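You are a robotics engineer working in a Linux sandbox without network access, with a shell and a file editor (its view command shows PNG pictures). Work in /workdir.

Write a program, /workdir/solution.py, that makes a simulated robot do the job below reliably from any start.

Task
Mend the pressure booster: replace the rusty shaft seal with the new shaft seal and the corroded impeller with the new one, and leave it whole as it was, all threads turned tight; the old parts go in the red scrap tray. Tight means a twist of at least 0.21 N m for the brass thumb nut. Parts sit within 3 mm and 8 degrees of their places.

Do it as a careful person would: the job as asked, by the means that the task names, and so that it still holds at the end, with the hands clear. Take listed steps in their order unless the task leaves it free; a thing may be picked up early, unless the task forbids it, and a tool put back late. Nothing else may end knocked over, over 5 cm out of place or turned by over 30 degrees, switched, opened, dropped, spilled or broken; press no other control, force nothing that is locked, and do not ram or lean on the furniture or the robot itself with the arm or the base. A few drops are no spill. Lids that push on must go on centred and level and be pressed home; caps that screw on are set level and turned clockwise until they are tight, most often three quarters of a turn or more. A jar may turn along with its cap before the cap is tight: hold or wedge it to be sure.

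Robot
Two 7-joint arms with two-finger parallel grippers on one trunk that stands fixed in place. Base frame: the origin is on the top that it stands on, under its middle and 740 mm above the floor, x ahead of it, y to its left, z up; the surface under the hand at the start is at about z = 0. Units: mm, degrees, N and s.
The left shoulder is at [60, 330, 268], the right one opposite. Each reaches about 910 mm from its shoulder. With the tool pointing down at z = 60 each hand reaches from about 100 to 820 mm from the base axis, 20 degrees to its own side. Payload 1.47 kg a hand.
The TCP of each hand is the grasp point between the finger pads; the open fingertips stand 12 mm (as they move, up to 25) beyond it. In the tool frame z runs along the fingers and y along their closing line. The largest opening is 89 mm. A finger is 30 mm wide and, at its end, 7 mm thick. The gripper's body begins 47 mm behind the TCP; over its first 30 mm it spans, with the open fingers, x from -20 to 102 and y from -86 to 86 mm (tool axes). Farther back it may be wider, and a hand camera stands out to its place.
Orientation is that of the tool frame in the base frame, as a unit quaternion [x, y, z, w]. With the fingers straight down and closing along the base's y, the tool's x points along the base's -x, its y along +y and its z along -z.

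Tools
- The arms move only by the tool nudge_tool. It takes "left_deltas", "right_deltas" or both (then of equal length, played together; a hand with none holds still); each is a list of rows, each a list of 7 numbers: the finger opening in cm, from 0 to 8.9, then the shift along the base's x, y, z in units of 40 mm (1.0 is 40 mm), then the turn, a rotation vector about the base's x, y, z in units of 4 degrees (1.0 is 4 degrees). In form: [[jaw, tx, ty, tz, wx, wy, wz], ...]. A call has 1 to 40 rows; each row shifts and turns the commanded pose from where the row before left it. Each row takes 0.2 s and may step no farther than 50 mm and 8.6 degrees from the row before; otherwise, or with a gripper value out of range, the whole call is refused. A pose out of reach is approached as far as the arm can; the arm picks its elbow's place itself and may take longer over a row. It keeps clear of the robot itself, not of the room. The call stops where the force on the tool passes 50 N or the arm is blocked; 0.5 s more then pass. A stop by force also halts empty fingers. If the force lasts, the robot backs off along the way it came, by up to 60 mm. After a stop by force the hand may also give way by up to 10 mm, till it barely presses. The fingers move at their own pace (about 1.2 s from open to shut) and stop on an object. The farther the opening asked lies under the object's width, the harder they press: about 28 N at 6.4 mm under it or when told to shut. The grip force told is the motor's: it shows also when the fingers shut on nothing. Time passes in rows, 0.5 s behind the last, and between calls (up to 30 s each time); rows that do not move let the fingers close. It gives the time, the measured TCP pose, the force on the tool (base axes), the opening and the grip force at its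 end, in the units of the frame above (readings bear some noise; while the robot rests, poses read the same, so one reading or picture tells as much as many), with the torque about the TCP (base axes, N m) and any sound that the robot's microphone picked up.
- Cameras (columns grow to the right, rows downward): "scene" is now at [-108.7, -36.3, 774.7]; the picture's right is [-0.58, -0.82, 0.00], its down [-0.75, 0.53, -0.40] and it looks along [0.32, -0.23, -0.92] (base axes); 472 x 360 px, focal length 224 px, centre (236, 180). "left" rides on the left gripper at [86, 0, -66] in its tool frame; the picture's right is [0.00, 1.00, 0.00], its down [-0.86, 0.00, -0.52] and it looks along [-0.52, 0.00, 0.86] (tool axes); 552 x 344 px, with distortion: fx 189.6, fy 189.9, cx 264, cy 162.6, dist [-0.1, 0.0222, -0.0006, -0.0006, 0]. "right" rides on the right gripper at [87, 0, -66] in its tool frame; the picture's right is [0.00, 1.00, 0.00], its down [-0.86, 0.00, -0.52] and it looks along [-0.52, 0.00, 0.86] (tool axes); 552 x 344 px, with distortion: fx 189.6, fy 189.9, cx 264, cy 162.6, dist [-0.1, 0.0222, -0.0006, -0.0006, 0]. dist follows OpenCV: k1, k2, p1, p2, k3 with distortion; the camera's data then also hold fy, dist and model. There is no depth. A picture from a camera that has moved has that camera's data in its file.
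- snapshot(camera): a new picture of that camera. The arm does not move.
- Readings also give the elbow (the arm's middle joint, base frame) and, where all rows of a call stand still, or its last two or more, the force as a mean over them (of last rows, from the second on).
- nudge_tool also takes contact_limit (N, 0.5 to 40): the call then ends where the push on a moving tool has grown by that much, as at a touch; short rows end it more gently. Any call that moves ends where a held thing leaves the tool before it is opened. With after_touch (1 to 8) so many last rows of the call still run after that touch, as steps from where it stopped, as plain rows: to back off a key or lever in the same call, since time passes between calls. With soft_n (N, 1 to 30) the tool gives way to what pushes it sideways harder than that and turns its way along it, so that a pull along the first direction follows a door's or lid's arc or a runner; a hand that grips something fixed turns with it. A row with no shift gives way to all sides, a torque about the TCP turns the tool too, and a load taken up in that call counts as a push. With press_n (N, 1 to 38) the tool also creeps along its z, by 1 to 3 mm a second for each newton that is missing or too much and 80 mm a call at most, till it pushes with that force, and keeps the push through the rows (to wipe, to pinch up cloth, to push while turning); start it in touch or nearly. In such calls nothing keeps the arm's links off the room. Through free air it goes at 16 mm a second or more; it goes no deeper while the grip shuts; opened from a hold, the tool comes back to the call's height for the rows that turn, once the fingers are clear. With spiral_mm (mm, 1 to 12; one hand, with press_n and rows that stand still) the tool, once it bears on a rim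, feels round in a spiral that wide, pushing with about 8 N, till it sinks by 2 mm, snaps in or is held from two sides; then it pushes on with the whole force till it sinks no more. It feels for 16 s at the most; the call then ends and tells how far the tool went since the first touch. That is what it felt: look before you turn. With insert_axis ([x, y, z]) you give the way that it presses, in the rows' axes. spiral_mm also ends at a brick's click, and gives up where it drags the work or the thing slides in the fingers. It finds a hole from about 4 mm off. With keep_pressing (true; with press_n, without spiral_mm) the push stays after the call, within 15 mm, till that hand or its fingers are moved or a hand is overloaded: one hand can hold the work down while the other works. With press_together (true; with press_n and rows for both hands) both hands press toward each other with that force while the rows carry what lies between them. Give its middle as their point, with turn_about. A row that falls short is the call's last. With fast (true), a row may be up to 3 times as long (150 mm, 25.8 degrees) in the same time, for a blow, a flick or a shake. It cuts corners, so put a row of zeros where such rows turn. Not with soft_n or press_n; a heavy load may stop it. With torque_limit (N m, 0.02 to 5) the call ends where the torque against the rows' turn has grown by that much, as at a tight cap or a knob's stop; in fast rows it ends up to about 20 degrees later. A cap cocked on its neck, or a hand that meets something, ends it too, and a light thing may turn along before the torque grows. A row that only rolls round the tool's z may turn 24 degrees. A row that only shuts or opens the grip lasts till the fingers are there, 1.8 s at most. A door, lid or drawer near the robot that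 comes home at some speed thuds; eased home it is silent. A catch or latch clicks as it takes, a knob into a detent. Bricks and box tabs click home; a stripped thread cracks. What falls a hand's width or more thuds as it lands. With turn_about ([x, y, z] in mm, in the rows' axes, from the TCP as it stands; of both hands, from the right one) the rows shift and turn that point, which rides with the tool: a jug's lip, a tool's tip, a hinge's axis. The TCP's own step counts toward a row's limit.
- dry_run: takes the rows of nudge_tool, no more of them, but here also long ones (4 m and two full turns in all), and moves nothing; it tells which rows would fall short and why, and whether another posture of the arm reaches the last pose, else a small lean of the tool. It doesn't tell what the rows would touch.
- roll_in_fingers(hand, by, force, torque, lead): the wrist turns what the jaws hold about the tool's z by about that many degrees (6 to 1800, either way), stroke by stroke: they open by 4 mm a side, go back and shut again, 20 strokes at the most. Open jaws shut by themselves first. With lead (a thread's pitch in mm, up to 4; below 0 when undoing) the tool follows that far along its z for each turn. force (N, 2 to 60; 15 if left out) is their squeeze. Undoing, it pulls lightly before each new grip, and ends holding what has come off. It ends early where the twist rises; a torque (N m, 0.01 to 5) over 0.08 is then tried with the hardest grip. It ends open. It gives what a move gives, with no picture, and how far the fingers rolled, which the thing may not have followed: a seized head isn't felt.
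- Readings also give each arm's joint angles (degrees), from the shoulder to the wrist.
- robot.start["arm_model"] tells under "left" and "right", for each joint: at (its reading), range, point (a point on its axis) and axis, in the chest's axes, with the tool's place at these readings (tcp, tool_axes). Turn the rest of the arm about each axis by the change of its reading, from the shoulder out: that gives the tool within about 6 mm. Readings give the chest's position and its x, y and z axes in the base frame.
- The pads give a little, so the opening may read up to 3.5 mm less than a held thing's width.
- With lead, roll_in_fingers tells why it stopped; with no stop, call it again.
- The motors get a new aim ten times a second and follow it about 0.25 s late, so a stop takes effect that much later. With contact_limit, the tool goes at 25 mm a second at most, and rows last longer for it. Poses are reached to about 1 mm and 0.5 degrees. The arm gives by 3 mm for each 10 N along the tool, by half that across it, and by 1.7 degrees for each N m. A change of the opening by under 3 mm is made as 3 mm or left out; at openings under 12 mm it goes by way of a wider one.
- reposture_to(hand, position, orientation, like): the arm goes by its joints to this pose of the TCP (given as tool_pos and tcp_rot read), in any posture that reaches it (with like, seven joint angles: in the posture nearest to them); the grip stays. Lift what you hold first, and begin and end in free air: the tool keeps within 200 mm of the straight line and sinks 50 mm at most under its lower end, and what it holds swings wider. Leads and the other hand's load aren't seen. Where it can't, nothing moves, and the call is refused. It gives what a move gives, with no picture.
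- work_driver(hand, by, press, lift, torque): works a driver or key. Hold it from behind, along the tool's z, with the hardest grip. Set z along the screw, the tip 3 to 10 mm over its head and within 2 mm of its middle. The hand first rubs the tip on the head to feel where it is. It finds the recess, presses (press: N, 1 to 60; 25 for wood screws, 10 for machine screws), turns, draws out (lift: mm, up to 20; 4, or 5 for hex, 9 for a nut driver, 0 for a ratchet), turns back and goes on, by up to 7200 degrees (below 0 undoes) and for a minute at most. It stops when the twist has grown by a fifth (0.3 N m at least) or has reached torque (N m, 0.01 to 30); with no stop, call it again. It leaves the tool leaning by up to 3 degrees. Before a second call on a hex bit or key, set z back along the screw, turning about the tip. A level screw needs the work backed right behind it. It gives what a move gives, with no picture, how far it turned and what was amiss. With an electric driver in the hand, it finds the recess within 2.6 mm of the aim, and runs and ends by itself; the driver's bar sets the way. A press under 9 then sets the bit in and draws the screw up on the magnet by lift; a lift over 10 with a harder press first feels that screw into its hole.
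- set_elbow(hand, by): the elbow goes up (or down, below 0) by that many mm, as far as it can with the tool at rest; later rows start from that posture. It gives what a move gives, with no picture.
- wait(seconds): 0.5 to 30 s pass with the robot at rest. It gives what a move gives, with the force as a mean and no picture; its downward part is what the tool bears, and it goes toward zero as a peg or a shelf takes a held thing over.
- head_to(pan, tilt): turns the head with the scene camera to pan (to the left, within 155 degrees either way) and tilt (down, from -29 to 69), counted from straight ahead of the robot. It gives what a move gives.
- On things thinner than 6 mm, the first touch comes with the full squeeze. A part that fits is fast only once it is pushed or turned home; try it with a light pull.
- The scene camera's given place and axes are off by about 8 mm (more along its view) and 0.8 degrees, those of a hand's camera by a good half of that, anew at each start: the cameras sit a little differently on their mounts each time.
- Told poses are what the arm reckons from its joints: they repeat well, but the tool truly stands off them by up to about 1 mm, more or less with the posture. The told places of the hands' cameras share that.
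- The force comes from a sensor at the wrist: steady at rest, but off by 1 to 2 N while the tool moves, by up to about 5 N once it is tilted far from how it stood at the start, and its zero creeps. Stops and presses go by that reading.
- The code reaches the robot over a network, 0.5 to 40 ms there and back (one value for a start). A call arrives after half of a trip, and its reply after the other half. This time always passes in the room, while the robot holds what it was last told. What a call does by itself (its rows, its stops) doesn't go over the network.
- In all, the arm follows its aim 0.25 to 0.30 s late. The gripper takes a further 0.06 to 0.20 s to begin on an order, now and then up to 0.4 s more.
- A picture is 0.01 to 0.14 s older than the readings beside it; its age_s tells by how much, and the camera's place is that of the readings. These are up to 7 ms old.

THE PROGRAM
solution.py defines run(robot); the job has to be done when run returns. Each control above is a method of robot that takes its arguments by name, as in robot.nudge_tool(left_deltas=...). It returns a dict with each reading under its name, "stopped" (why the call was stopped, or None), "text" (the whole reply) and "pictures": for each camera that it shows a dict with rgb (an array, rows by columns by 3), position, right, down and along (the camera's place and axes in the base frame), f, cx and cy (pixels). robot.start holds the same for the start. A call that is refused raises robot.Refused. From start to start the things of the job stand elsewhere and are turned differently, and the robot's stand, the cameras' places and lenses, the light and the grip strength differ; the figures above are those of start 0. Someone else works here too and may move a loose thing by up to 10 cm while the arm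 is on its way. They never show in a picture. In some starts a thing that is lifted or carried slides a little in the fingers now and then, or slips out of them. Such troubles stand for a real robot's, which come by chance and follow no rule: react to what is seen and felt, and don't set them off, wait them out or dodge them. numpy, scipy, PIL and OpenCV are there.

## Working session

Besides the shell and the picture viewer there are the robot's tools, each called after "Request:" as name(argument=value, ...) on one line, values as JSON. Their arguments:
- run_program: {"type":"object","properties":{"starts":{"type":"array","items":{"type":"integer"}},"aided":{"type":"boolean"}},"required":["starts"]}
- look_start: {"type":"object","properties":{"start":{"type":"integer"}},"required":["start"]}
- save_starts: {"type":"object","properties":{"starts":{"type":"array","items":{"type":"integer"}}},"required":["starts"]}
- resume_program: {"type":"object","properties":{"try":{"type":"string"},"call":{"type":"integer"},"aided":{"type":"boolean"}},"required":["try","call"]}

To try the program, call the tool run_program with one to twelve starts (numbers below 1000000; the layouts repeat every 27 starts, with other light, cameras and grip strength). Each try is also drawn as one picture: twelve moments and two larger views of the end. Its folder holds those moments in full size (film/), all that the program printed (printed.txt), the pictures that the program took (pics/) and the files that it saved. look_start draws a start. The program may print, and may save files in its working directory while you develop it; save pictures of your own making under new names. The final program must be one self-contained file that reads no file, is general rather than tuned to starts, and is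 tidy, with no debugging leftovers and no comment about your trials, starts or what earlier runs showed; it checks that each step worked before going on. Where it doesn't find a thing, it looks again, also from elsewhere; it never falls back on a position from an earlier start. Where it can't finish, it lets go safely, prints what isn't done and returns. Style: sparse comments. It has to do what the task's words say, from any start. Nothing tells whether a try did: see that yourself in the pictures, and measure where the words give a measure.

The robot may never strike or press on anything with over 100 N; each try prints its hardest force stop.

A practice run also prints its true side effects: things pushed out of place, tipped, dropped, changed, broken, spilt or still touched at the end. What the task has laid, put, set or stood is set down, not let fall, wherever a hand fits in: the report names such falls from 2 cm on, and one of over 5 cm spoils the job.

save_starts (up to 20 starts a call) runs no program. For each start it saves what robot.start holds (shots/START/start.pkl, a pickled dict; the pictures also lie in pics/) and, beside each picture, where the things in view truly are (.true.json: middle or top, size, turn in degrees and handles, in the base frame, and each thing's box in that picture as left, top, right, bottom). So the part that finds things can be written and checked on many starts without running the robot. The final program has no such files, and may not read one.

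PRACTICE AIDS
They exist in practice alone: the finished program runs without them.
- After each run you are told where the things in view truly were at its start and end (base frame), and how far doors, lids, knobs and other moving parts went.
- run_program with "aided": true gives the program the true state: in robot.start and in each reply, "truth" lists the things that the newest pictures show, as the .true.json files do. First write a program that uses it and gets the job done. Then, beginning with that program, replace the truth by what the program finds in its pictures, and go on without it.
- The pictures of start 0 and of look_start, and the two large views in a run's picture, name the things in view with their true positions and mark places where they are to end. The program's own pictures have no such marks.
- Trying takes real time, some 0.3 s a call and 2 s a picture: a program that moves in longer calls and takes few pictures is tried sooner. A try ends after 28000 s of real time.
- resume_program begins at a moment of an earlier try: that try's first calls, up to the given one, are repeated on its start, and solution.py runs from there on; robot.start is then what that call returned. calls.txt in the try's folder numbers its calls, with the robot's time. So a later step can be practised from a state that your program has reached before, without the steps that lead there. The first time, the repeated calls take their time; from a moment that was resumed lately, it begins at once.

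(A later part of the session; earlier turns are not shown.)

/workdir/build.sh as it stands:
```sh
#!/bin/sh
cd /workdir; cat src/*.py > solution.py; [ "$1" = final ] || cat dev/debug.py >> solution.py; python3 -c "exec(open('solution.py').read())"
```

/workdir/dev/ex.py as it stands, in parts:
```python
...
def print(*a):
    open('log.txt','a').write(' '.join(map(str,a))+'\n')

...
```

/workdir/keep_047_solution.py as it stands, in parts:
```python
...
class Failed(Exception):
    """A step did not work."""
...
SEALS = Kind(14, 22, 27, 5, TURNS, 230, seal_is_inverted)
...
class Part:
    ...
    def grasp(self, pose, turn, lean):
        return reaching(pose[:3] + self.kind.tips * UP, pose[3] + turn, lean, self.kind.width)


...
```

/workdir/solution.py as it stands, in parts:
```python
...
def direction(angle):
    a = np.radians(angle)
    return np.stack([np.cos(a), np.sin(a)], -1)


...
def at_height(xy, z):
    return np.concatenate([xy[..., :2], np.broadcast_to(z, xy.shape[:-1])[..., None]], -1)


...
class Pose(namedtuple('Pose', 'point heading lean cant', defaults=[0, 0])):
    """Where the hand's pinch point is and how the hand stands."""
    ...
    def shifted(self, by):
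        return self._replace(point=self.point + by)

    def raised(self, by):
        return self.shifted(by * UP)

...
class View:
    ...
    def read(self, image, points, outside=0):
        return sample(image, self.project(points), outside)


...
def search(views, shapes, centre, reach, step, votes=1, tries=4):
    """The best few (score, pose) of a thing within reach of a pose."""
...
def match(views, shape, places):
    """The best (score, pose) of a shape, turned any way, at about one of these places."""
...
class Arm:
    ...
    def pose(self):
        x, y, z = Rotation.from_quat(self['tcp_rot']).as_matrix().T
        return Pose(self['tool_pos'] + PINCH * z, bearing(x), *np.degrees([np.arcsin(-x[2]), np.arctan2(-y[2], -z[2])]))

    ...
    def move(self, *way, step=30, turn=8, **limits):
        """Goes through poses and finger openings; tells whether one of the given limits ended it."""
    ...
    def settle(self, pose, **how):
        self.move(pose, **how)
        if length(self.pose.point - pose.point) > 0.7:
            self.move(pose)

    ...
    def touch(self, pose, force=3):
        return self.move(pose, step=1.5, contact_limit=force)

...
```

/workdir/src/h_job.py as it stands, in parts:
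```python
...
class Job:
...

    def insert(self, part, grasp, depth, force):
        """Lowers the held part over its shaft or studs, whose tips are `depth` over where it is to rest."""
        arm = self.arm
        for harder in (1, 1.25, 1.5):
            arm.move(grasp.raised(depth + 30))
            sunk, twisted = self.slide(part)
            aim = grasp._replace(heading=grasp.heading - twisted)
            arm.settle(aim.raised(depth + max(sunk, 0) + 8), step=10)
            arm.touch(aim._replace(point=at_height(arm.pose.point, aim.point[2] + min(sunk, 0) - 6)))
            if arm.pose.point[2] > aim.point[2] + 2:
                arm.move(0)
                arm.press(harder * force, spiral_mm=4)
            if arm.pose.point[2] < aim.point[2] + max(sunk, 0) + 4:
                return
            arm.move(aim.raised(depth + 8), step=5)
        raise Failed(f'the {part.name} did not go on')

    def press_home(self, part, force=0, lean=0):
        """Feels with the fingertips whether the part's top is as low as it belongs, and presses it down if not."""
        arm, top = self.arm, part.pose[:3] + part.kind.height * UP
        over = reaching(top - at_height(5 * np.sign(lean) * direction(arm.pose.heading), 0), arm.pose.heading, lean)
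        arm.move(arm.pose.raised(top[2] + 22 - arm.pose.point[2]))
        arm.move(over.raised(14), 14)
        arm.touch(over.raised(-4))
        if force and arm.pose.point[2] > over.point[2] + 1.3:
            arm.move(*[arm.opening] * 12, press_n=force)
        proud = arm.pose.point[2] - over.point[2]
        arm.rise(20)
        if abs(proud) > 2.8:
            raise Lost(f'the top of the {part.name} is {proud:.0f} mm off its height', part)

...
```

```bash
cd /workdir; cat src/b_arm.py | sed -n 1,77p; cat src/d_view.py; grep -n "SEAL\b\|SEAL =\|SHAFT_TOP =\|_SEAT =\|_SEAT," src/e_shapes.py src/c_room.py | head
```

```text
# ---- The arms: kinematics and room needed ----

SIDE = {'left': 1, 'right': -1}
JOINTS = np.array([[0, 0, 268], [0, 0, 268], [0, 0, 561], [52.5, 0, 561], [-25, 0, 903.5], [-25, 0, 903.5],
                   [-101, 0, 1000.5]])
TCP = np.array([-101, 0, 1150.3])
CAMERA = np.array([86, 0, -66])
JOINT_RANGE = np.array([[-170, -110, -170, 25, -170, -90, -168], [170, 110, 170, 177, 170, 170, 168]])
PINCH = 19.0  # parts are held this far beyond the TCP, near the ends of the pads


def foot(hand):
    return np.array([60.0, 330.0 * SIDE[hand]])


def attitude(heading, lean=0, cant=0):
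    """Fingers down, the camera toward `heading`; the wrist leans toward the camera by `lean`, sideways by `cant`."""
    return Rotation.from_euler('ZYX', np.stack(np.broadcast_arrays(heading + 180, 180 - lean, cant), -1), degrees=True)


def link_frames(hand, q):
    rot, shift, frames = np.eye(3)[None], at_height(foot(hand), 0)[None], []
    for i, point in enumerate(JOINTS):
        axis = np.array([0, 1, 0] if i % 2 else [0, 0, -SIDE[hand]])
        step = Rotation.from_rotvec(np.outer(q[:, i], axis), degrees=True).as_matrix()
        shift, rot = shift + rot @ point - rot @ step @ point, rot @ step
        frames.append((rot, shift, rot @ axis))
    return frames, rot @ TCP + shift, rot * [-1, -1, 1]


def postures(hand, poses, start=None):
    """Joint angles that bring the hand to each pose, and whether they do.

    The elbow stands upright, or where it drifts on the straight way from the posture `start`."""
    tcp, axes = poses.tcp.reshape(-1, 3), poses.rot.as_matrix().reshape(-1, 3, 3)
    outward = bearing(tcp[:, :2] - 200 * axes[:, :2, 2] - foot(hand))
    q = np.tile([0.0, -5, 0, 115, 0, 70, 0], (len(tcp), 1))
    q[:, 0], q[:, 6] = -SIDE[hand] * outward, SIDE[hand] * wrap(bearing(axes[:, :, 0]) - outward)
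    free, shares = [0, 1, 3, 4, 5, 6], np.ones(10)
    if start is not None:
        q[:], free, shares = start, np.arange(7), 1 / np.r_[20:0:-1, 1, 1, 1]
    for share in shares:
        frames, tip, tool = link_frames(hand, q)
        error = np.c_[(tcp - tip) / 1000, Rotation.from_matrix(axes @ tool.transpose(0, 2, 1)).as_rotvec()]
        rates = np.stack([np.c_[np.cross(a, tip - r @ p - s) / 1000, a] for (r, s, a), p in zip(frames, JOINTS)], 1)
        rates, aim = rates[:, free], error * np.repeat([1, share], 3)
        step = np.linalg.solve(rates @ rates.transpose(0, 2, 1) + 1e-5 * np.eye(len(free)), rates @ aim[..., None])
        q[:, free] += np.degrees(step[..., 0]).clip(-25, 25)
    return q, (length(error) < 1e-3) & (q > JOINT_RANGE[0]).all(1) & (q < JOINT_RANGE[1]).all(1)


LINK_BALLS = {  # x, y toward the other arm, z, radius, with all joints at zero
    1: [[0, 72, 268, 50], [0, 72, 330, 48], [0, 60, 375, 48], [0, 0, 400, 48]],
    2: [[0, 0, 455, 46], [5, 5, 500, 48], [10, 55, 520, 48], [52, 62, 561, 50], [52, 0, 561, 48]],
    3: [[52, -62, 561, 48], [10, -60, 605, 46], [-25, -40, 640, 46], [-25, 0, 680, 44], [-25, 0, 740, 42]],
    4: [[-25, 0, 800, 46], [-25, 0, 850, 58], [-25, 0, 903, 58]],
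    5: [[-101, 0, 880, 46], [-101, 0, 930, 45], [-101, 0, 980, 42]]}


def hand_balls(opening):
    finger = [[9, 4, 18, 6], [-9, 4, 18, 6], [8, 5, 5, 8], [-8, 5, 5, 8], [0, 6, -14, 16], [0, 18, -38, 17],
              [0, 35, -45, 12], [0, 27, -62, 15]]
    housing = [[10, 37, -58, 14], [-10, 37, -58, 14], [0, 30, -75, 24], [0, 19, -100, 34], [0, 12, -135, 39]]
    half = np.vstack([np.add(finger, [0, opening / 2, 0, 0]), housing])
    middle = [[0, 0, -68, 24], [-32, 0, -92, 23], [55, 0, -100, 13], [90, 0, -75, 23]]
    return np.vstack([half, half * [1, -1, 1, 1], middle])


def balls(hand, q, opening):
    """Centres, for each posture, and radii of balls that cover an arm."""
    frames, tcp, tool = link_frames(hand, q)
    groups = [(*frames[i][:2], np.array(b) * [1, -SIDE[hand], 1, 1]) for i, b in LINK_BALLS.items()]
    groups.append((tool, tcp, hand_balls(opening)))
    centres = [b[:, :3] @ rot.transpose(0, 2, 1) + shift[:, None] for rot, shift, b in groups]
    return np.concatenate(centres, 1), np.concatenate([b[:, 3] for *_, b in groups])


# ---- Seeing ----

COLOURS = {  # ranges of log(R/G) and log(G/B), the picture's colour cast taken out
    'brass': (-0.12, 0.55, 0.3, 9), 'blue': (-9, -0.2, -0.6, -0.08), 'red': (0.6, 9, -0.3, 0.25),
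    'green': (-9, -0.15, 0.0, 0.5), 'rust': (0.2, 0.9, 0.05, 0.7), 'steel': (-0.12, 0.12, -0.2, 0.12)}


class View:
    """A picture and its camera. `mount` corrects the camera's told place (mm) and axes (degrees)."""

    def __init__(self, picture, mount=np.zeros(6)):
        self.picture, self.masks = picture, {}
        self.remount(mount)
        self.rgb = cv2.GaussianBlur(np.float32(picture['rgb']), (0, 0), 0.7)
        self.level = np.log(self.rgb + 12)
        tint = -np.diff(self.level, axis=2)
        self.tint = tint - np.median(tint[length(tint) < 0.3], axis=0)
        gx, gy = (cv2.Scharr(self.level, -1, *order, scale=1 / 32) for order in ((1, 0), (0, 1)))
        self.slope = np.sqrt((gx * gx + gy * gy).mean(2))
        doubled = np.dstack([(gx * gx - gy * gy).mean(2), (2 * gx * gy).mean(2)])
        self.grain = doubled / (self.slope ** 2 + 0.025 ** 2)[..., None]

    def remount(self, mount):
        told = np.array([self.picture[key] for key in ('right', 'down', 'along')]).T
        self.eye = self.picture['position'] + told @ mount[:3]
        self.axes = told @ Rotation.from_rotvec(mount[3:], degrees=True).as_matrix()

    def project(self, points):
        p = self.picture
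        local = np.float32((points - self.eye) @ self.axes)
        x, y = np.moveaxis((local[..., :2] / np.maximum(local[..., 2:], 1)).clip(-3, 3), -1, 0)
        k1, k2, p1, p2, k3 = np.float32(p.get('dist', np.zeros(5)))
        rr = x * x + y * y
        gain = 1 + rr * (k1 + rr * (k2 + rr * k3)) + 2 * (p1 * y + p2 * x)
        x, y = x * gain + p2 * rr, y * gain + p1 * rr
        return np.stack([x * p['f'] + p['cx'], y * p.get('fy', p['f']) + p['cy']], -1)

    def colour(self, name):
        if name not in self.masks:
            if name.startswith('not '):
                mask = 1 - self.colour(name[4:])
            elif name == 'bluish':
                mask = ((-self.tint.sum(2) - 0.1) / 0.12).clip(0, 1)
            elif name == 'dark':
                grey = self.level.mean(2)
                mask = ((cv2.GaussianBlur(grey, (0, 0), 9) - grey) / 0.4).clip(0, 1)
            else:
                mask = ((self.tint > COLOURS[name][::2]) & (self.tint < COLOURS[name][1::2])).all(2)
            self.masks[name] = np.float32(mask)
        return self.masks[name]

    def read(self, image, points, outside=0):
        return sample(image, self.project(points), outside)


def sample(image, pixels, outside=0):
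    flat = np.float32(pixels).reshape(-1, 2)
    packed = np.resize(flat, (len(flat) // 4096 + 1, 4096, 2))
    values = cv2.remap(np.float32(image), packed, None, cv2.INTER_LINEAR, borderValue=(outside,) * 4)
    return values.reshape(-1, *image.shape[2:])[:len(flat)].reshape(pixels.shape[:-1] + image.shape[2:])


def ring(radius, z, centre=(0, 0), n=20):
    """Edge pieces, as pairs of close points, round a level circle."""
    return at_height(centre + radius * direction(np.arange(n)[:, None] * 360 / n + [-2, 2]), z)


def outline(corners, n=5):
    corners = np.array(corners, float)
    share = ((np.arange(n)[:, None] + [0.95, 1.05]) / (n + 1))[..., None]
    return np.concatenate([a + share * (b - a) for a, b in zip(corners, np.roll(corners, -1, 0))])


def oblong(x, y, z, n=5):
    return outline([[x, y, z], [-x, y, z], [-x, -y, z], [x, -y, z]], n)


def pieces(view, edges):
    ends = view.project(edges)
    run = ends[..., 1, :] - ends[..., 0, :]
    return ends.mean(-2), run[..., ::-1] * np.float32([1, -1]) / (length(run)[..., None] + 1e-9)


def agreement(view, edges):
    """How well the picture's edges run along these edge pieces, from -1 to 1."""
    middle, normal = pieces(view, edges)
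    grain, nx, ny = sample(view.grain, middle), normal[..., 0], normal[..., 1]
    return (grain[..., 0] * (nx * nx - ny * ny) + grain[..., 1] * 2 * nx * ny).mean(-1)


def snap_to_edges(view, edges_for, spread, reach=2.5):
    """The small change of some parameters that lays `edges_for(change)` on the picture's nearest edges."""
    change, offsets = np.zeros(len(spread)), np.linspace(-reach, reach, 21)
    for _ in range(3):
        middle, normal = pieces(view, edges_for(change))
        across, half = middle[:, None] + offsets[:, None] * normal[:, None], 0.7 * normal[:, None]
        step = length(sample(view.rgb, across + half) - sample(view.rgb, across - half))
        peak = step.max(1) + 1e-6
        share = (step / peak[:, None]) ** 12 + 1e-9
        found = middle + normal * (share @ offsets / share.sum(1))[:, None]
        weight = np.minimum(1, peak / 20) * (np.maximum(step[:, 0], step[:, -1]) < 0.97 * peak)

        def misfit(c):
            return np.r_[weight * ((pieces(view, edges_for(c))[0] - found) * normal).sum(1), 0.5 * c / spread]
        change = solve(misfit, change)
    return change


def solve(misfit, start):
    def slopes(x):
        return np.stack([(misfit(x + d) - misfit(x - d)) / 0.1 for d in 0.05 * np.eye(len(x))], 1)
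    return least_squares(misfit, start, slopes, loss='soft_l1', f_scale=0.4, xtol=1e-4, ftol=1e-4).x


def around(pose, reach, step, turns=(0,)):
    span = np.arange(-reach, reach + step / 2, step)
    return pose + grid(span, span, [0], turns).reshape(-1, 4)


src/e_shapes.py:32:SEAL_SEAT, IMPELLER_SEAT, CASING_SEAT, NUT_SEAT = 117, 139, 112, 164  # heights of the parts' undersides
src/e_shapes.py:37:SEAL = [Shape([('dark', spots(2, 22, n=4)), ('steel', spots(10, 22))], np.vstack([ring(13.7, 22), ring(5.1, 22)]), 0)]
src/e_shapes.py:38:RUSTY_SEAL = [Shape([('rust', spots(10, 22))], SEAL[0].edges, 0)]
src/e_shapes.py:40:LYING_SEAL, LYING_RUSTY_SEAL = lying_shape('steel', SEAL_RIMS), lying_shape('rust', SEAL_RIMS)
```

```bash
cd /workdir; md5sum solution.py; cat > dev/ins.py <<'E'
import re,glob,numpy as np,collections
rows=collections.defaultdict(list)
for f in sorted(glob.glob('runs/*/log.txt')):
    L=open(f).read().split('\n'); cur=None
    for l in L:
        m=re.match(r'(\d+) (\S+) ([\d.]+) (\[.*?\]) .*gap ([\d.]+) N(\d+)',l)
        if not m: continue
        w=m[2]; p=eval(m[4]); gap=float(m[5])
        if 'insert.touch' in w:
            kind='nut' if 'screw_on' in w else 'seal' if 24<gap<31 else 'imp' if gap<24 else 'casing'
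            if cur is None or cur['n']!=int(m[1])-1:
                cur=dict(run=f.split('/')[1]); rows[kind].append(cur)
            cur.update(n=int(m[1]),z=p[2],xy=p[:2])
        elif 'insert.press' in w and cur:
            t=re.search(r'first touch: (\[.*?\])',l); cur['went']=eval(t[1]) if t else None; cur['z2']=p[2]; cur['N']=int(m[6])
for k,R in rows.items():
    z=np.array([r['z'] for r in R]); print(k,len(R),sorted(collections.Counter(np.round(z).astype(int).tolist()).items()))
    P=[r for r in R if 'went' in r]; print(' pressed',len(P))
    for r in P:
        if k!='seal' or r['z']>184.3 or not r['went'] or np.hypot(*r['went'][:2])>0.9 or abs(r['z2']-146)>1.5: print('  ',r['run'],r['n'],r['z'],r['went'],r['z2'],r['N'])
E
python3 dev/ins.py | cut -c1-400 | head -90
```

```text
71ac39c3ccff8219c3b054c9a3136dee  solution.py
seal 77 [(182, 1), (183, 17), (184, 27), (185, 6), (186, 18), (187, 3), (188, 1), (189, 1), (190, 1), (196, 1), (198, 1)]
 pressed 77
   030_start144 461 184.0 [0.4, -1.3, -41.7] 142.5 26
   030_start147 209 184.8 [0.9, -2.0, -37.3] 147.0 27
   030_start148 230 183.4 [-0.3, -1.0, -36.7] 146.0 27
   030_start149 217 184.4 [-1.1, -1.5, -37.4] 146.7 28
   030_start155 215 183.4 [-0.3, -0.9, -37.7] 145.9 27
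   030_start157 265 186.4 [-0.8, 1.2, -38.3] 147.9 27
   030_start161 196 186.0 [-0.2, 1.3, -40.2] 145.9 27
   030_start69 206 187.9 [-1.1, -1.6, -37.3] 150.4 27
   031_start116 198 185.0 [0.0, -0.2, -38.5] 146.2 26
   031_start135 219 182.7 [0.9, 1.3, -37.2] 145.6 27
   031_start136 220 182.6 [-0.5, -0.9, -36.1] 146.2 28
   031_start138 569 185.0 [0.6, -0.9, -9.0] 175.0 25
   031_start138 577 185.8 [-0.2, 0.2, -38.1] 144.5 26
   031_start140 230 185.1 [-1.3, 2.7, -37.8] 144.9 26
   031_start149 196 184.0 [-0.8, -0.3, -4.0] 180.3 27
   031_start149 203 183.8 [-1.0, -0.5, -7.3] 176.5 28
   031_start149 211 184.4 [0.1, 0.3, -42.0] 142.5 28
   031_start71 318 183.4 [-0.1, 1.2, -37.7] 145.7 28
   040_start162 237 183.9 [0.5, -1.2, -37.3] 146.0 28
   040_start164 257 196.5 [-0.7, 0.4, -18.0] 178.3 25
   040_start164 264 190.3 [-0.6, 0.7, -45.6] 144.3 25
   040_start165 231 189.2 [0.3, -0.7, -11.6] 177.4 21
   040_start168 196 186.2 [-0.8, 0.0, -40.3] 145.9 24
   040_start169 209 185.6 [-0.4, 0.9, -38.5] 146.5 27
   040_start170 235 183.4 [-0.1, 1.1, -36.1] 146.2 28
   040_start172 219 184.5 [0.1, 0.5, -38.0] 146.6 28
   040_start175 197 182.8 [0.4, 1.3, -7.0] 175.8 26
   040_start175 204 183.8 [-0.2, -1.2, -37.6] 146.0 25
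   040_start186 221 185.0 [-0.8, -0.5, -38.1] 146.9 26
   042_start193 231 186.1 [0.4, 0.1, -39.4] 146.9 24
   042_start200 208 186.1 [-1.0, 0.7, -40.8] 145.2 24
   042_start201 208 186.5 [-0.4, 0.5, -40.2] 145.8 27
   042_start203 198 197.8 [0.1, -0.4, -51.1] 146.5 25
   042_start204 209 185.4 [0.7, 0.5, -38.9] 146.2 24
   042_start207 281 184.2 [-1.1, 1.9, -37.7] 146.0 28
   042_start208 218 183.7 [1.3, -1.7, -8.5] 175.0 27
   042_start208 226 186.9 [-0.3, 0.6, -41.4] 145.7 25
   042_start209 358 185.5 [0.1, 0.5, -39.4] 145.6 26
   042_start210 196 183.6 [-1.4, -1.2, -37.6] 145.9 27
   042_start211 233 185.8 [-0.8, 0.0, -4.6] 181.3 23
   042_start211 240 185.8 [-0.5, 0.4, -41.3] 144.4 23
   043_start218 238 185.7 [-0.4, -0.3, -38.7] 146.7 25
   043_start219 249 186.5 [0.4, 1.6, -39.6] 146.8 23
   043_start223 211 185.6 [0.3, -0.6, -38.7] 146.0 26
   043_start224 232 186.1 [0.1, 0.0, -20.0] 165.7 25
   043_start224 239 184.1 [0.8, 0.8, -37.3] 146.5 25
   043_start231 198 186.6 [-1.0, -0.3, -37.6] 149.0 28
   043_start234 236 183.5 [1.0, 0.8, -4.6] 178.7 25
   043_start234 243 183.1 [-0.2, 2.2, -36.7] 146.5 26
   045_start243 217 183.8 [-1.0, -1.9, -37.2] 145.7 26
   045_start245 214 186.4 [0.2, 1.0, -37.7] 148.3 26
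   045_start246 228 185.6 [1.0, -0.5, -40.2] 144.8 20
   045_start247 242 186.7 [-0.5, 1.1, -39.7] 146.6 27
   045_start249 201 184.4 [-0.9, 0.6, -38.1] 146.1 27
   045_start253 218 183.5 [0.4, 1.0, -36.5] 145.9 28
   045_start259 231 186.2 [-0.5, -0.6, -40.3] 145.5 27
imp 66 [(173, 3), (174, 5), (175, 2), (176, 5), (178, 1), (179, 1), (180, 1), (181, 1), (187, 3), (188, 9), (189, 9), (190, 13), (191, 4), (192, 3), (193, 2), (194, 2), (197, 2)]
 pressed 51
   030_start140 258 192.6 [0.2, 2.3, -16.9] 175.2 28
   030_start144 504 193.3 [-0.2, 0.3, -15.1] 177.6 28
   030_start147 233 190.7 [-0.5, -0.5, -15.1] 175.4 28
   030_start148 255 189.5 [-0.4, -1.9, -16.0] 172.7 28
   030_start149 241 193.5 [-0.2, -0.7, -15.0] 178.4 28
   030_start155 240 189.7 [0.7, -0.5, -15.4] 174.1 28
   030_start156 220 188.7 [-0.5, -1.2, -15.6] 173.3 28
   030_start157 289 188.3 [0.2, -0.3, -15.0] 173.4 28
   031_start116 242 188.8 [-0.3, 1.5, -15.9] 173.1 28
   031_start135 243 187.5 [0.1, -0.6, -0.5] 172.6 28
   031_start136 243 189.9 [-0.4, -0.5, -15.3] 174.2 28
   031_start138 602 191.8 [-0.7, 0.6, -15.5] 175.7 28
   031_start144 305 180.4 [-0.5, 0.3, -0.3] 180.1 28
   031_start155 277 177.7 [-0.7, -0.2, -0.1] 177.7 28
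   031_start160 261 192.0 [-0.1, -0.8, -15.5] 175.8 27
   031_start73 345 188.7 [0.0, 0.4, -15.1] 173.2 21
   039_start140 55 188.5 [-0.2, 0.7, 0.0] 173.2 28
   040_start162 261 189.4 [-1.3, -1.3, -15.9] 173.4 28
   040_start164 288 189.5 [-0.5, 1.4, -16.2] 173.1 28
   040_start165 263 197.2 [-0.2, 0.7, -15.3] 181.2 22
   040_start169 253 187.1 [-0.3, -0.1, -1.0] 172.6 27
   040_start170 278 179.4 [-0.5, 1.0, 0.2] 179.6 28
   040_start171 490 190.2 [-0.5, 1.0, -15.9] 174.1 28
   040_start172 243 189.6 [-0.2, 0.6, -15.0] 174.4 28
   040_start175 228 188.5 [-0.7, -0.9, -15.1] 173.2 28
   041_start167 140 194.3 [0.5, 0.5, -1.2] 177.7 24
   042_start190 221 187.8 [-0.9, -0.7, -15.3] 172.6 28
   042_start193 255 190.2 [0.4, 0.4, -15.3] 174.8 24
   042_start201 232 191.2 [0.5, -0.8, 0.1] 176.2 28
   042_start203 222 187.3 [0.1, 0.0, -0.4] 175.7 26
```

```bash
cd /workdir; grep -n "SEAL_RIMS =" src/*.py; grep -n -A32 "^class Pose" src/*.py | cut -d- -f3- ; grep -n -A6 "^def reaching" src/*.py | cut -d- -f3-; ./build.sh final; cat >> solution.py <<'E'


def run(robot):
    arm = Arm(robot, 'left'); arm.opening = 22.5
    p0 = arm.pose
    def seal():
        r = robot.snapshot(camera='left')
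        t = [t for t in r['truth'] if t['name'] == 'new shaft seal'][0]
        return t['centre'], t['tilt']
    print('start', arm['tool_pos'], p0.heading, seal())
    aim = Pose(np.array([148.7, 179.7, 146 - 19.]), p0.heading, 0)
    for off in (0, -1, 1, 1.5, 2, 2.5, 3, 4, 5):
        a = aim.shifted(at_height(-off * direction(p0.heading), 0))
        arm.settle(a.raised(45), step=10)
        arm.touch(a._replace(point=at_height(arm.pose.point, a.point[2] + 25)))
        print(off, arm['tool_pos'], arm['force'], arm['torque'], seal())
        arm.move(a.raised(47), step=5)
E
```

```text
src/e_shapes.py:39:SEAL_RIMS = (13.7, -11), (13.7, -6), (12.5, 0), (13.7, 5), (13.7, 11)
src/c_room.py:8:class Pose(namedtuple('Pose', 'point heading lean cant', defaults=[0, 0])):
    """Where the hand's pinch point is and how the hand stands."""

    @property
    def rot(self):
        return attitude(self.heading, self.lean, self.cant)

    @property
    def tcp(self):
        return self.point - self.rot.apply(PINCH * UP)

    def take(self, index):
        return Pose(*(field[index] if np.ndim(field) else field for field in self))

    def shifted(self, by):
        return self._replace(point=self.point + by)

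    def raised(self, by):
        return self.shifted(by * UP)

    def is_like(self, other):
        near = length((self.point - other.point)[..., :2]) < 40
        return near & (np.abs(wrap(self.heading - other.heading)) < 25) & (np.abs(self.lean - other.lean) < 12)

    def backed_to(self, z):
        """Drawn back toward the wrist, but never by more than 25 degrees off the vertical."""
        rise, back = z - self.point[..., 2], self.rot.apply(-UP)
        slope = back[..., :2] / np.maximum(back[..., 2], length(back[..., :2]) / np.tan(np.radians(25)))[..., None]
        return self.shifted(at_height(rise[..., None] * slope, rise))


def reaching(tip, heading, lean, opening=0):
    """The pose over tip's x and y in which the fingers' lowest corner is at tip's z."""
src/c_room.py:39:def reaching(tip, heading, lean, opening=0):
    """The pose over tip's x and y in which the fingers' lowest corner is at tip's z."""
    beyond = 5.5 - 0.22 * max(opening - 40, 0)  # the fingers draw back as they open
    drop = direction(np.abs(lean)) @ [beyond, 15]
    return Pose(tip + np.multiply.outer(drop, UP), heading, lean)
```

Request:
resume_program(try="047_start58041", call=243, aided=true)

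```text
start 58041: the program ran to its end; ended at 609 s after 39 calls; force stops 0; side effects: pump seal is still touched; picture: runs/050_start58041/film.png
truly, at the start (base frame, mm): new shaft seal middle [198.0, 363.0, 11.0], turned 67.0 degrees; new impeller middle [293.0, 111.0, 10.0], turned -3.0 degrees; booster casing middle [147.0, 180.0, 152.0], turned -90.0 degrees; brass thumb nut middle [210.0, 180.0, 172.0], turned -90.0 degrees; brass thumb nut middle [120.0, 235.0, 172.0], turned -90.0 degrees; brass thumb nut middle [120.0, 125.0, 172.0], turned -90.0 degrees; pump scrap top [231.0, -182.0, 4.0], turned -77.0 degrees; booster leaflet middle [360.0, 529.0, 133.0], turned -88.0 degrees; blue float middle [378.0, -40.0, 21.0], turned -79.0 degrees; blue nozzle strip middle [478.0, 100.0, 8.0], turned -92.0 degrees; red scrap tray middle [231.0, -182.0, 14.0], turned -77.0 degrees
truly, at the end (base frame, mm): new shaft seal middle [147.0, 182.0, 174.0], turned 5.0 degrees; new impeller middle [293.0, 111.0, 10.0], turned -3.0 degrees; booster casing middle [124.0, 625.0, 40.0], turned 40.0 degrees; brass thumb nut middle [182.0, 21.0, 8.0], turned 138.0 degrees; brass thumb nut middle [312.0, 221.0, 8.0], turned -141.0 degrees; brass thumb nut middle [262.0, 6.0, 8.0], turned -166.0 degrees; rusty shaft seal middle [279.0, -170.0, 15.0], turned -25.0 degrees; corroded impeller middle [201.0, -190.0, 14.0], turned -70.0 degrees; pump scrap top [231.0, -182.0, 4.0], turned -77.0 degrees; blue float middle [378.0, -40.0, 21.0], turned -79.0 degrees; blue nozzle strip middle [478.0, 100.0, 8.0], turned -92.0 degrees; booster leaflet middle [360.0, 529.0, 133.0], turned -88.0 degrees; red scrap tray middle [231.0, -182.0, 14.0],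 turned -77.0 degrees
start [147.8 180.2 215.6] -59.589455600847685 ([149.0, 178.0, 197.0], 1)
0 [148.9 179.5 185.8] [0.2 0.  0.1] [0.07 0.06 0.01] ([150.0, 177.0, 167.0], 1)
-1 [149.3 178.6 186.4] [-0.4  0.2  0.2] [0.06 0.   0.01] ([150.0, 176.0, 168.0], 0)
1 [148.  181.  184.4] [ 0.   0.2 -0.1] [0.04 0.03 0.  ] ([149.0, 179.0, 166.0], 1)
1.5 [147.8 181.4 183.4] [ 0.1  0.2 -0.3] [0.02 0.04 0.01] ([149.0, 180.0, 165.0], 1)
2 [148.  181.7 183.4] [-0.1  0.1 -0.2] [0.05 0.03 0.01] ([149.0, 180.0, 165.0], 1)
2.5 [147.2 182.4 183.4] [ 0.  -0.6  0.2] [0.04 0.   0.04] ([148.0, 180.0, 165.0], 1)
3 [146.9 182.3 183.4] [ 0.5 -0.3  0.2] [ 0.02  0.06 -0.01] ([148.0, 180.0, 165.0], 1)
4 [147.1 182.9 183.5] [ 0.4 -0.2  0.2] [0.03 0.06 0.01] ([148.0, 181.0, 165.0], 0)
5 [146.2 182.8 183.9] [ 0.5 -0.1  0. ] [0.   0.06 0.01] ([147.0, 181.0, 165.0], 1)
```

```bash
cd /workdir; cat > solution.py <<'E'
def run(robot):
    s = robot.start
    print(s['left_tool_pos'], s['left_finger_gap'], s['left_gripper_force'])
    r = robot.snapshot(camera='left')
    print([t for t in r.get('truth', []) if 'new shaft seal' in str(t)])
E
```

```text
(no output)
```

Request:
resume_program(try="047_start58041", call=253, aided=true)

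```text
start 58041: the program ran to its end; ended at 596 s after 1 calls; force stops 0; side effects: pump seal is still touched; picture: runs/051_start58041/film.png
truly, at the start (base frame, mm): new shaft seal middle [198.0, 363.0, 11.0], turned 67.0 degrees; new impeller middle [293.0, 111.0, 10.0], turned -3.0 degrees; booster casing middle [147.0, 180.0, 152.0], turned -90.0 degrees; brass thumb nut middle [210.0, 180.0, 172.0], turned -90.0 degrees; brass thumb nut middle [120.0, 235.0, 172.0], turned -90.0 degrees; brass thumb nut middle [120.0, 125.0, 172.0], turned -90.0 degrees; pump scrap top [231.0, -182.0, 4.0], turned -77.0 degrees; booster leaflet middle [360.0, 529.0, 133.0], turned -88.0 degrees; blue float middle [378.0, -40.0, 21.0], turned -79.0 degrees; blue nozzle strip middle [478.0, 100.0, 8.0], turned -92.0 degrees; red scrap tray middle [231.0, -182.0, 14.0], turned -77.0 degrees
truly, at the end (base frame, mm): new shaft seal middle [146.0, 183.0, 358.0], turned 13.0 degrees; new impeller middle [293.0, 111.0, 10.0], turned -3.0 degrees; booster casing middle [124.0, 625.0, 40.0], turned 40.0 degrees; brass thumb nut middle [182.0, 21.0, 8.0], turned 138.0 degrees; brass thumb nut middle [312.0, 221.0, 8.0], turned -141.0 degrees; brass thumb nut middle [262.0, 6.0, 8.0], turned -166.0 degrees; rusty shaft seal middle [279.0, -170.0, 15.0], turned -25.0 degrees; corroded impeller middle [201.0, -190.0, 14.0], turned -70.0 degrees; pump scrap top [231.0, -182.0, 4.0], turned -77.0 degrees
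[147.7, 180.9, 351.4] 26.1 27.6
[{'name': 'new shaft seal', 'centre': [146.0, 183.0, 358.0], 'size': [28.0, 27.0, 22.0], 'yaw': 13.0, 'tilt': 6, 'foot_top_z': [345.0, 370.0]}]
```

```bash
cd /workdir; grep -h "press_home.touch" runs/04*/log.txt | grep -o "gap [0-9.]*" | awk '{print int($2*2)/2}' | sort -n | uniq -c | tr '\n' ';'; echo; python3 - <<'E'
p='src/h_job.py'; s=open(p).read()
s=s.replace('''    def insert(self, part, grasp, depth, force):
''','''    def feel_bore(self, over):
        """The shift along the pads, where the grip does not centre a seal, at which it sinks deepest on its shaft."""
        arm, stops = self.arm, []
        for shift in (-2.5, 0, 2.5):
            arm.settle(over.shifted(at_height(shift * direction(over.heading), 0)), step=10)
            arm.touch(arm.pose.raised(-25))
            stops.append(arm.pose.point - over.point)
            arm.move(arm.pose.raised(8), step=5)
        return at_height(np.average(stops, 0, [np.exp(-2 * stop[2]) for stop in stops]), 0)

    def insert(self, part, grasp, depth, force):
''')
s=s.replace('''            aim = grasp._replace(heading=grasp.heading - twisted)
            arm.settle(aim.raised(depth + max(sunk, 0) + 8), step=10)
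''','''            aim, clear = grasp._replace(heading=grasp.heading - twisted), depth + max(sunk, 0) + 8
            if part.kind is SEALS:
                aim = aim.shifted(self.feel_bore(aim.raised(clear)))
            arm.settle(aim.raised(clear), step=10)
''')
s=s.replace('''        arm.touch(over.raised(-4))
''','''        arm.touch(over.raised(-4))
        if arm.is_gripping:
            arm.held = part
            raise Failed(f'the {part.name} is still between the fingers')
''')
open(p,'w').write(s)
E
./build.sh final; diff keep_047_solution.py solution.py; awk 'length>120' solution.py
./build.sh
```

```text
      3 13;    104 13.5;    154 14;      6 14.5;
1242a1243,1252
>     def feel_bore(self, over):
>         """The shift along the pads, where the grip does not centre a seal, at which it sinks deepest on its shaft."""
>         arm, stops = self.arm, []
>         for shift in (-2.5, 0, 2.5):
>             arm.settle(over.shifted(at_height(shift * direction(over.heading), 0)), step=10)
>             arm.touch(arm.pose.raised(-25))
>             stops.append(arm.pose.point - over.point)
>             arm.move(arm.pose.raised(8), step=5)
>         return at_height(np.average(stops, 0, [np.exp(-2 * stop[2]) for stop in stops]), 0)
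> 
1249,1250c1259,1262
<             aim = grasp._replace(heading=grasp.heading - twisted)
<             arm.settle(aim.raised(depth + max(sunk, 0) + 8), step=10)
---
>             aim, clear = grasp._replace(heading=grasp.heading - twisted), depth + max(sunk, 0) + 8
>             if part.kind is SEALS:
>                 aim = aim.shifted(self.feel_bore(aim.raised(clear)))
>             arm.settle(aim.raised(clear), step=10)
1266a1279,1281
>         if arm.is_gripping:
>             arm.held = part
>             raise Failed(f'the {part.name} is still between the fingers')
```

Request:
run_program(starts=[58041,149,208,234,175,211], aided=true)

```text
start 58041: the program ran to its end; ended at 1107 s after 460 calls; force stops 0; side effects: none; picture: runs/052_start58041/film.png
truly, at the start (base frame, mm): new shaft seal middle [198.0, 363.0, 11.0], turned 67.0 degrees; new impeller middle [293.0, 111.0, 10.0], turned -3.0 degrees; booster casing middle [147.0, 180.0, 152.0], turned -90.0 degrees; brass thumb nut middle [210.0, 180.0, 172.0], turned -90.0 degrees; brass thumb nut middle [120.0, 235.0, 172.0], turned -90.0 degrees; brass thumb nut middle [120.0, 125.0, 172.0], turned -90.0 degrees; pump scrap top [231.0, -182.0, 4.0], turned -77.0 degrees; booster leaflet middle [360.0, 529.0, 133.0], turned -88.0 degrees; blue float middle [378.0, -40.0, 21.0], turned -79.0 degrees; blue nozzle strip middle [478.0, 100.0, 8.0], turned -92.0 degrees; red scrap tray middle [231.0, -182.0, 14.0], turned -77.0 degrees
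truly, at the end (base frame, mm): booster casing middle [146.0, 180.0, 152.0], turned -90.0 degrees; brass thumb nut middle [210.0, 180.0, 172.0], turned 148.0 degrees; brass thumb nut middle [120.0, 235.0, 172.0], turned -132.0 degrees; brass thumb nut middle [120.0, 125.0, 172.0], turned 164.0 degrees; rusty shaft seal middle [285.0, -170.0, 15.0], turned -26.0 degrees; corroded impeller middle [201.0, -190.0, 14.0], turned -70.0 degrees; pump scrap top [231.0, -182.0, 4.0], turned -77.0 degrees
The pressure booster is mended.

start 149: the program ran to its end; ended at 1170 s after 483 calls; force stops 0; side effects: none; picture: runs/052_start149/film.png
truly, at the start (base frame, mm): new shaft seal middle [236.0, 17.0, 11.0], turned 133.0 degrees; new impeller middle [78.0, 152.0, 10.0], turned 142.0 degrees; booster casing middle [147.0, -120.0, 152.0], turned -90.0 degrees; brass thumb nut middle [210.0, -120.0, 172.0], turned -90.0 degrees; brass thumb nut middle [120.0, -65.0, 172.0], turned -90.0 degrees; brass thumb nut middle [120.0, -175.0, 172.0], turned -90.0 degrees; booster leaflet middle [421.0, 157.0, 133.0], turned -86.0 degrees; grey nozzle strip middle [378.0, -620.0, 8.0], turned -76.0 degrees; blue float middle [378.0, -340.0, 21.0], turned -79.0 degrees; red scrap tray middle [109.0, -520.0, 14.0], turned -72.0 degrees; blue nozzle strip middle [478.0, -200.0, 8.0], turned -92.0 degrees
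truly, at the end (base frame, mm): new shaft seal middle [148.0, -120.0, 128.0], turned 132.0 degrees; new impeller middle [148.0, -120.0, 149.0], turned -90.0 degrees; booster casing middle [147.0, -121.0, 152.0], turned -90.0 degrees; brass thumb nut middle [210.0, -120.0, 172.0], turned 162.0 degrees; brass thumb nut middle [120.0, -65.0, 172.0], turned -178.0 degrees; brass thumb nut middle [120.0, -175.0, 172.0], turned 173.0 degrees; rusty shaft seal middle [158.0, -508.0, 15.0], turned 134.0 degrees; corroded impeller middle [78.0, -534.0, 14.0], turned 110.0 degrees; pump scrap top [109.0, -520.0, 4.0], turned -72.0 degrees
While putting the casing back: the casing slipped out of the fingers.
While screwing the nuts on: the nut slipped out of the fingers.
The pressure booster is mended.

start 208: the program ran to its end; ended at 1088 s after 445 calls; force stops 0; side effects: none; picture: runs/052_start208/film.png
truly, at the start (base frame, mm): new shaft seal middle [302.0, 122.0, 11.0], turned 171.0 degrees; new impeller middle [172.0, 384.0, 10.0], turned 177.0 degrees; booster casing middle [147.0, 180.0, 152.0], turned -90.0 degrees; brass thumb nut middle [210.0, 180.0, 172.0], turned -90.0 degrees; brass thumb nut middle [120.0, 235.0, 172.0], turned -90.0 degrees; brass thumb nut middle [120.0, 125.0, 172.0], turned -90.0 degrees; pump scrap top [101.0, -183.0, 4.0], turned -96.0 degrees; booster leaflet middle [354.0, 494.0, 133.0], turned -83.0 degrees; blue float middle [378.0, -40.0, 21.0], turned -79.0 degrees
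truly, at the end (base frame, mm): booster casing middle [147.0, 180.0, 152.0], turned -90.0 degrees; brass thumb nut middle [210.0, 180.0, 172.0], turned 149.0 degrees; brass thumb nut middle [120.0, 235.0, 172.0], turned -178.0 degrees; brass thumb nut middle [120.0, 125.0, 172.0], turned 165.0 degrees; rusty shaft seal middle [53.0, -173.0, 15.0], turned 51.0 degrees; corroded impeller middle [139.0, -177.0, 14.0], turned 0.0 degrees; pump scrap top [101.0, -183.0, 4.0], turned -96.0 degrees
The pressure booster is mended.

start 234: the program ran to its end; ended at 1119 s after 474 calls; force stops 0; side effects: none; picture: runs/052_start234/film.png
truly, at the start (base frame, mm): new shaft seal middle [198.0, 363.0, 11.0], turned 67.0 degrees; new impeller middle [293.0, 111.0, 10.0], turned -3.0 degrees; booster casing middle [147.0, 180.0, 152.0], turned -90.0 degrees; brass thumb nut middle [210.0, 180.0, 172.0], turned -90.0 degrees; brass thumb nut middle [120.0, 235.0, 172.0], turned -90.0 degrees; brass thumb nut middle [120.0, 125.0, 172.0], turned -90.0 degrees; pump scrap top [231.0, -182.0, 4.0], turned -77.0 degrees; booster leaflet middle [360.0, 529.0, 133.0], turned -88.0 degrees; blue float middle [378.0, -40.0, 21.0], turned -79.0 degrees; blue nozzle strip middle [478.0, 100.0, 8.0], turned -92.0 degrees
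truly, at the end (base frame, mm): booster casing middle [147.0, 179.0, 152.0], turned -90.0 degrees; brass thumb nut middle [210.0, 180.0, 172.0], turned 152.0 degrees; brass thumb nut middle [120.0, 235.0, 172.0], turned -43.0 degrees; brass thumb nut middle [120.0, 125.0, 172.0], turned 160.0 degrees; rusty shaft seal middle [280.0, -171.0, 15.0], turned -25.0 degrees; corroded impeller middle [200.0, -190.0, 14.0], turned -70.0 degrees; pump scrap top [231.0, -182.0, 4.0], turned -77.0 degrees
The pressure booster is mended.

start 175: the program ran to its end; ended at 924 s after 391 calls; force stops 0; side effects: none; picture: runs/052_start175/film.png
truly, at the start (base frame, mm): new shaft seal middle [265.0, -6.0, 11.0], turned 75.0 degrees; new impeller middle [187.0, 125.0, 10.0], turned -143.0 degrees; booster casing middle [147.0, -120.0, 152.0], turned -90.0 degrees; brass thumb nut middle [210.0, -120.0, 172.0], turned -90.0 degrees; brass thumb nut middle [120.0, -65.0, 172.0], turned -90.0 degrees; brass thumb nut middle [120.0, -175.0, 172.0], turned -90.0 degrees; pump scrap top [50.0, -514.0, 4.0], turned -101.0 degrees; blue float middle [378.0, -340.0, 21.0], turned -79.0 degrees; grey nozzle strip middle [378.0, -620.0, 8.0], turned -76.0 degrees; booster leaflet middle [406.0, 139.0, 133.0], turned -89.0 degrees
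truly, at the end (base frame, mm): new shaft seal middle [148.0, -120.0, 128.0], turned 96.0 degrees; new impeller middle [148.0, -120.0, 149.0], turned -90.0 degrees; booster casing middle [147.0, -120.0, 152.0], turned -90.0 degrees; brass thumb nut middle [210.0, -120.0, 172.0], turned 161.0 degrees; brass thumb nut middle [120.0, -65.0, 172.0], turned 166.0 degrees; brass thumb nut middle [120.0, -175.0, 172.0], turned 172.0 degrees; rusty shaft seal middle [5.0, -508.0, 15.0], turned 120.0 degrees; corroded impeller middle [81.0, -524.0, 14.0], turned 100.0 degrees; pump scrap top [50.0, -514.0, 4.0], turned -101.0 degrees
The pressure booster is mended.

start 211: the program ran to its end; ended at 1590 s after 607 calls; force stops 0; side effects: pump old impeller was dropped, not set down; picture: runs/052_start211/film.png
truly, at the start (base frame, mm): new shaft seal middle [91.0, 49.0, 11.0], turned -37.0 degrees; new impeller middle [206.0, -57.0, 10.0], turned 106.0 degrees; booster casing middle [97.0, -170.0, 152.0], turned -90.0 degrees; brass thumb nut middle [160.0, -170.0, 172.0], turned -90.0 degrees; brass thumb nut middle [70.0, -115.0, 172.0], turned -90.0 degrees; brass thumb nut middle [70.0, -225.0, 172.0], turned -90.0 degrees; pump scrap top [27.0, -545.0, 4.0], turned -70.0 degrees; booster leaflet middle [427.0, 70.0, 133.0], turned -95.0 degrees; blue float middle [328.0, -390.0, 21.0], turned -79.0 degrees; grey nozzle strip middle [328.0, -670.0, 8.0], turned -76.0 degrees
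truly, at the end (base frame, mm): new shaft seal middle [98.0, -170.0, 128.0], turned -170.0 degrees; new impeller middle [98.0, -170.0, 149.0], turned 90.0 degrees; booster casing middle [97.0, -169.0, 152.0], turned -90.0 degrees; brass thumb nut middle [160.0, -170.0, 172.0], turned 163.0 degrees; brass thumb nut middle [70.0, -115.0, 172.0], turned 145.0 degrees; brass thumb nut middle [70.0, -225.0, 172.0], turned -170.0 degrees; rusty shaft seal middle [-8.0, -558.0, 15.0], turned 19.0 degrees; corroded impeller middle [58.0, -531.0, 14.0], turned -73.0 degrees; pump scrap top [32.0, -545.0, 4.0], turned -70.0 degrees
While scrapping the corroded impeller: the old impeller slipped out of the fingers.
While scrapping the corroded impeller: the fingers did not get the old impeller.
While scrapping the corroded impeller: the fingers did not get the old impeller.
While scrapping the rusty seal: the rusty seal slipped out of the fingers.
While putting the casing back: the casing is not where it was.
The pressure booster is mended.
```

```bash
cd /workdir; for r in runs/052_*; do echo $r; grep -E "feel_bore.touch|insert.touch|insert.press" $r/log.txt | head -5 | sed -E 's/attempt.fit.//; s/ F \[.*gap/ gap/; s/ q7 -?[0-9]+//; s/stopped.*//; s/the (left|right) tool went since the first touch//' | tr '\n' '|' | sed -E 's/[0-9]+ insert.//g; s/\.move [0-9.]+//g; s/feel_bore.touch//g; s/ gap [0-9.]+ N[0-9]+//g'; echo; done; grep -n "While\|!!" runs/052_start211/log.txt | head; cat at
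```

```text
runs/052_start149
 [147.4, -120.3, 183.7] | [148.1, -119.2, 184.0] | [149.2, -117.7, 185.0] |touch [147.7, -119.8, 183.7] |press [147.2, -119.4, 180.0] : [-0.6, 0.5, -3.9] |
runs/052_start175
 [146.7, -121.5, 184.1] | [148.0, -119.4, 183.9] | [149.0, -117.7, 187.1] |touch [147.6, -120.5, 183.8] |press [148.7, -119.1, 146.0] : [1.3, 1.7, -37.9] |
runs/052_start208
 [147.3, 182.1, 183.8] | [148.0, 179.7, 185.4] | [149.5, 177.4, 186.8] |touch [147.0, 181.9, 183.9] |press [147.2, 183.0, 146.5] : [-0.1, 1.2, -37.5] |
runs/052_start211
 [97.9, -169.1, 185.9] | [96.4, -166.8, 184.8] | [95.6, -164.9, 188.0] |touch [96.2, -167.4, 186.1] |press [96.8, -165.5, 146.8] : [0.4, 1.7, -38.1] |
runs/052_start234
 [146.8, 181.7, 183.1] | [147.9, 180.0, 183.7] | [149.2, 177.7, 185.9] |touch [146.8, 181.2, 182.8] |press [147.9, 181.1, 180.0] : [0.9, -0.4, -2.9] |
runs/052_start58041
 [147.4, 180.7, 184.0] | [148.6, 179.8, 184.2] | [149.1, 178.5, 185.1] |touch [147.6, 179.7, 184.1] |press [148.3, 179.9, 146.4] : [0.5, 0.2, -37.6] |
266:PRINT While scrapping the corroded impeller: the old impeller slipped out of the fingers.
325:PRINT While scrapping the corroded impeller: the fingers did not get the old impeller.
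390:PRINT While scrapping the corroded impeller: the fingers did not get the old impeller.
504:PRINT While scrapping the rusty seal: the rusty seal slipped out of the fingers.
713:PRINT While putting the casing back: the casing is not where it was.
#!/bin/sh
# at run k before after [width]: log round the k-th PRINT
n=$(awk -v k=$2 '/^[0-9]+ /{n=$1} /^PRINT/{if(++c==k){print n; exit}}' /workdir/runs/$1/log.txt)
/workdir/lg $1 $((n-$3)) $((n+$4)) ${5:-170}
```

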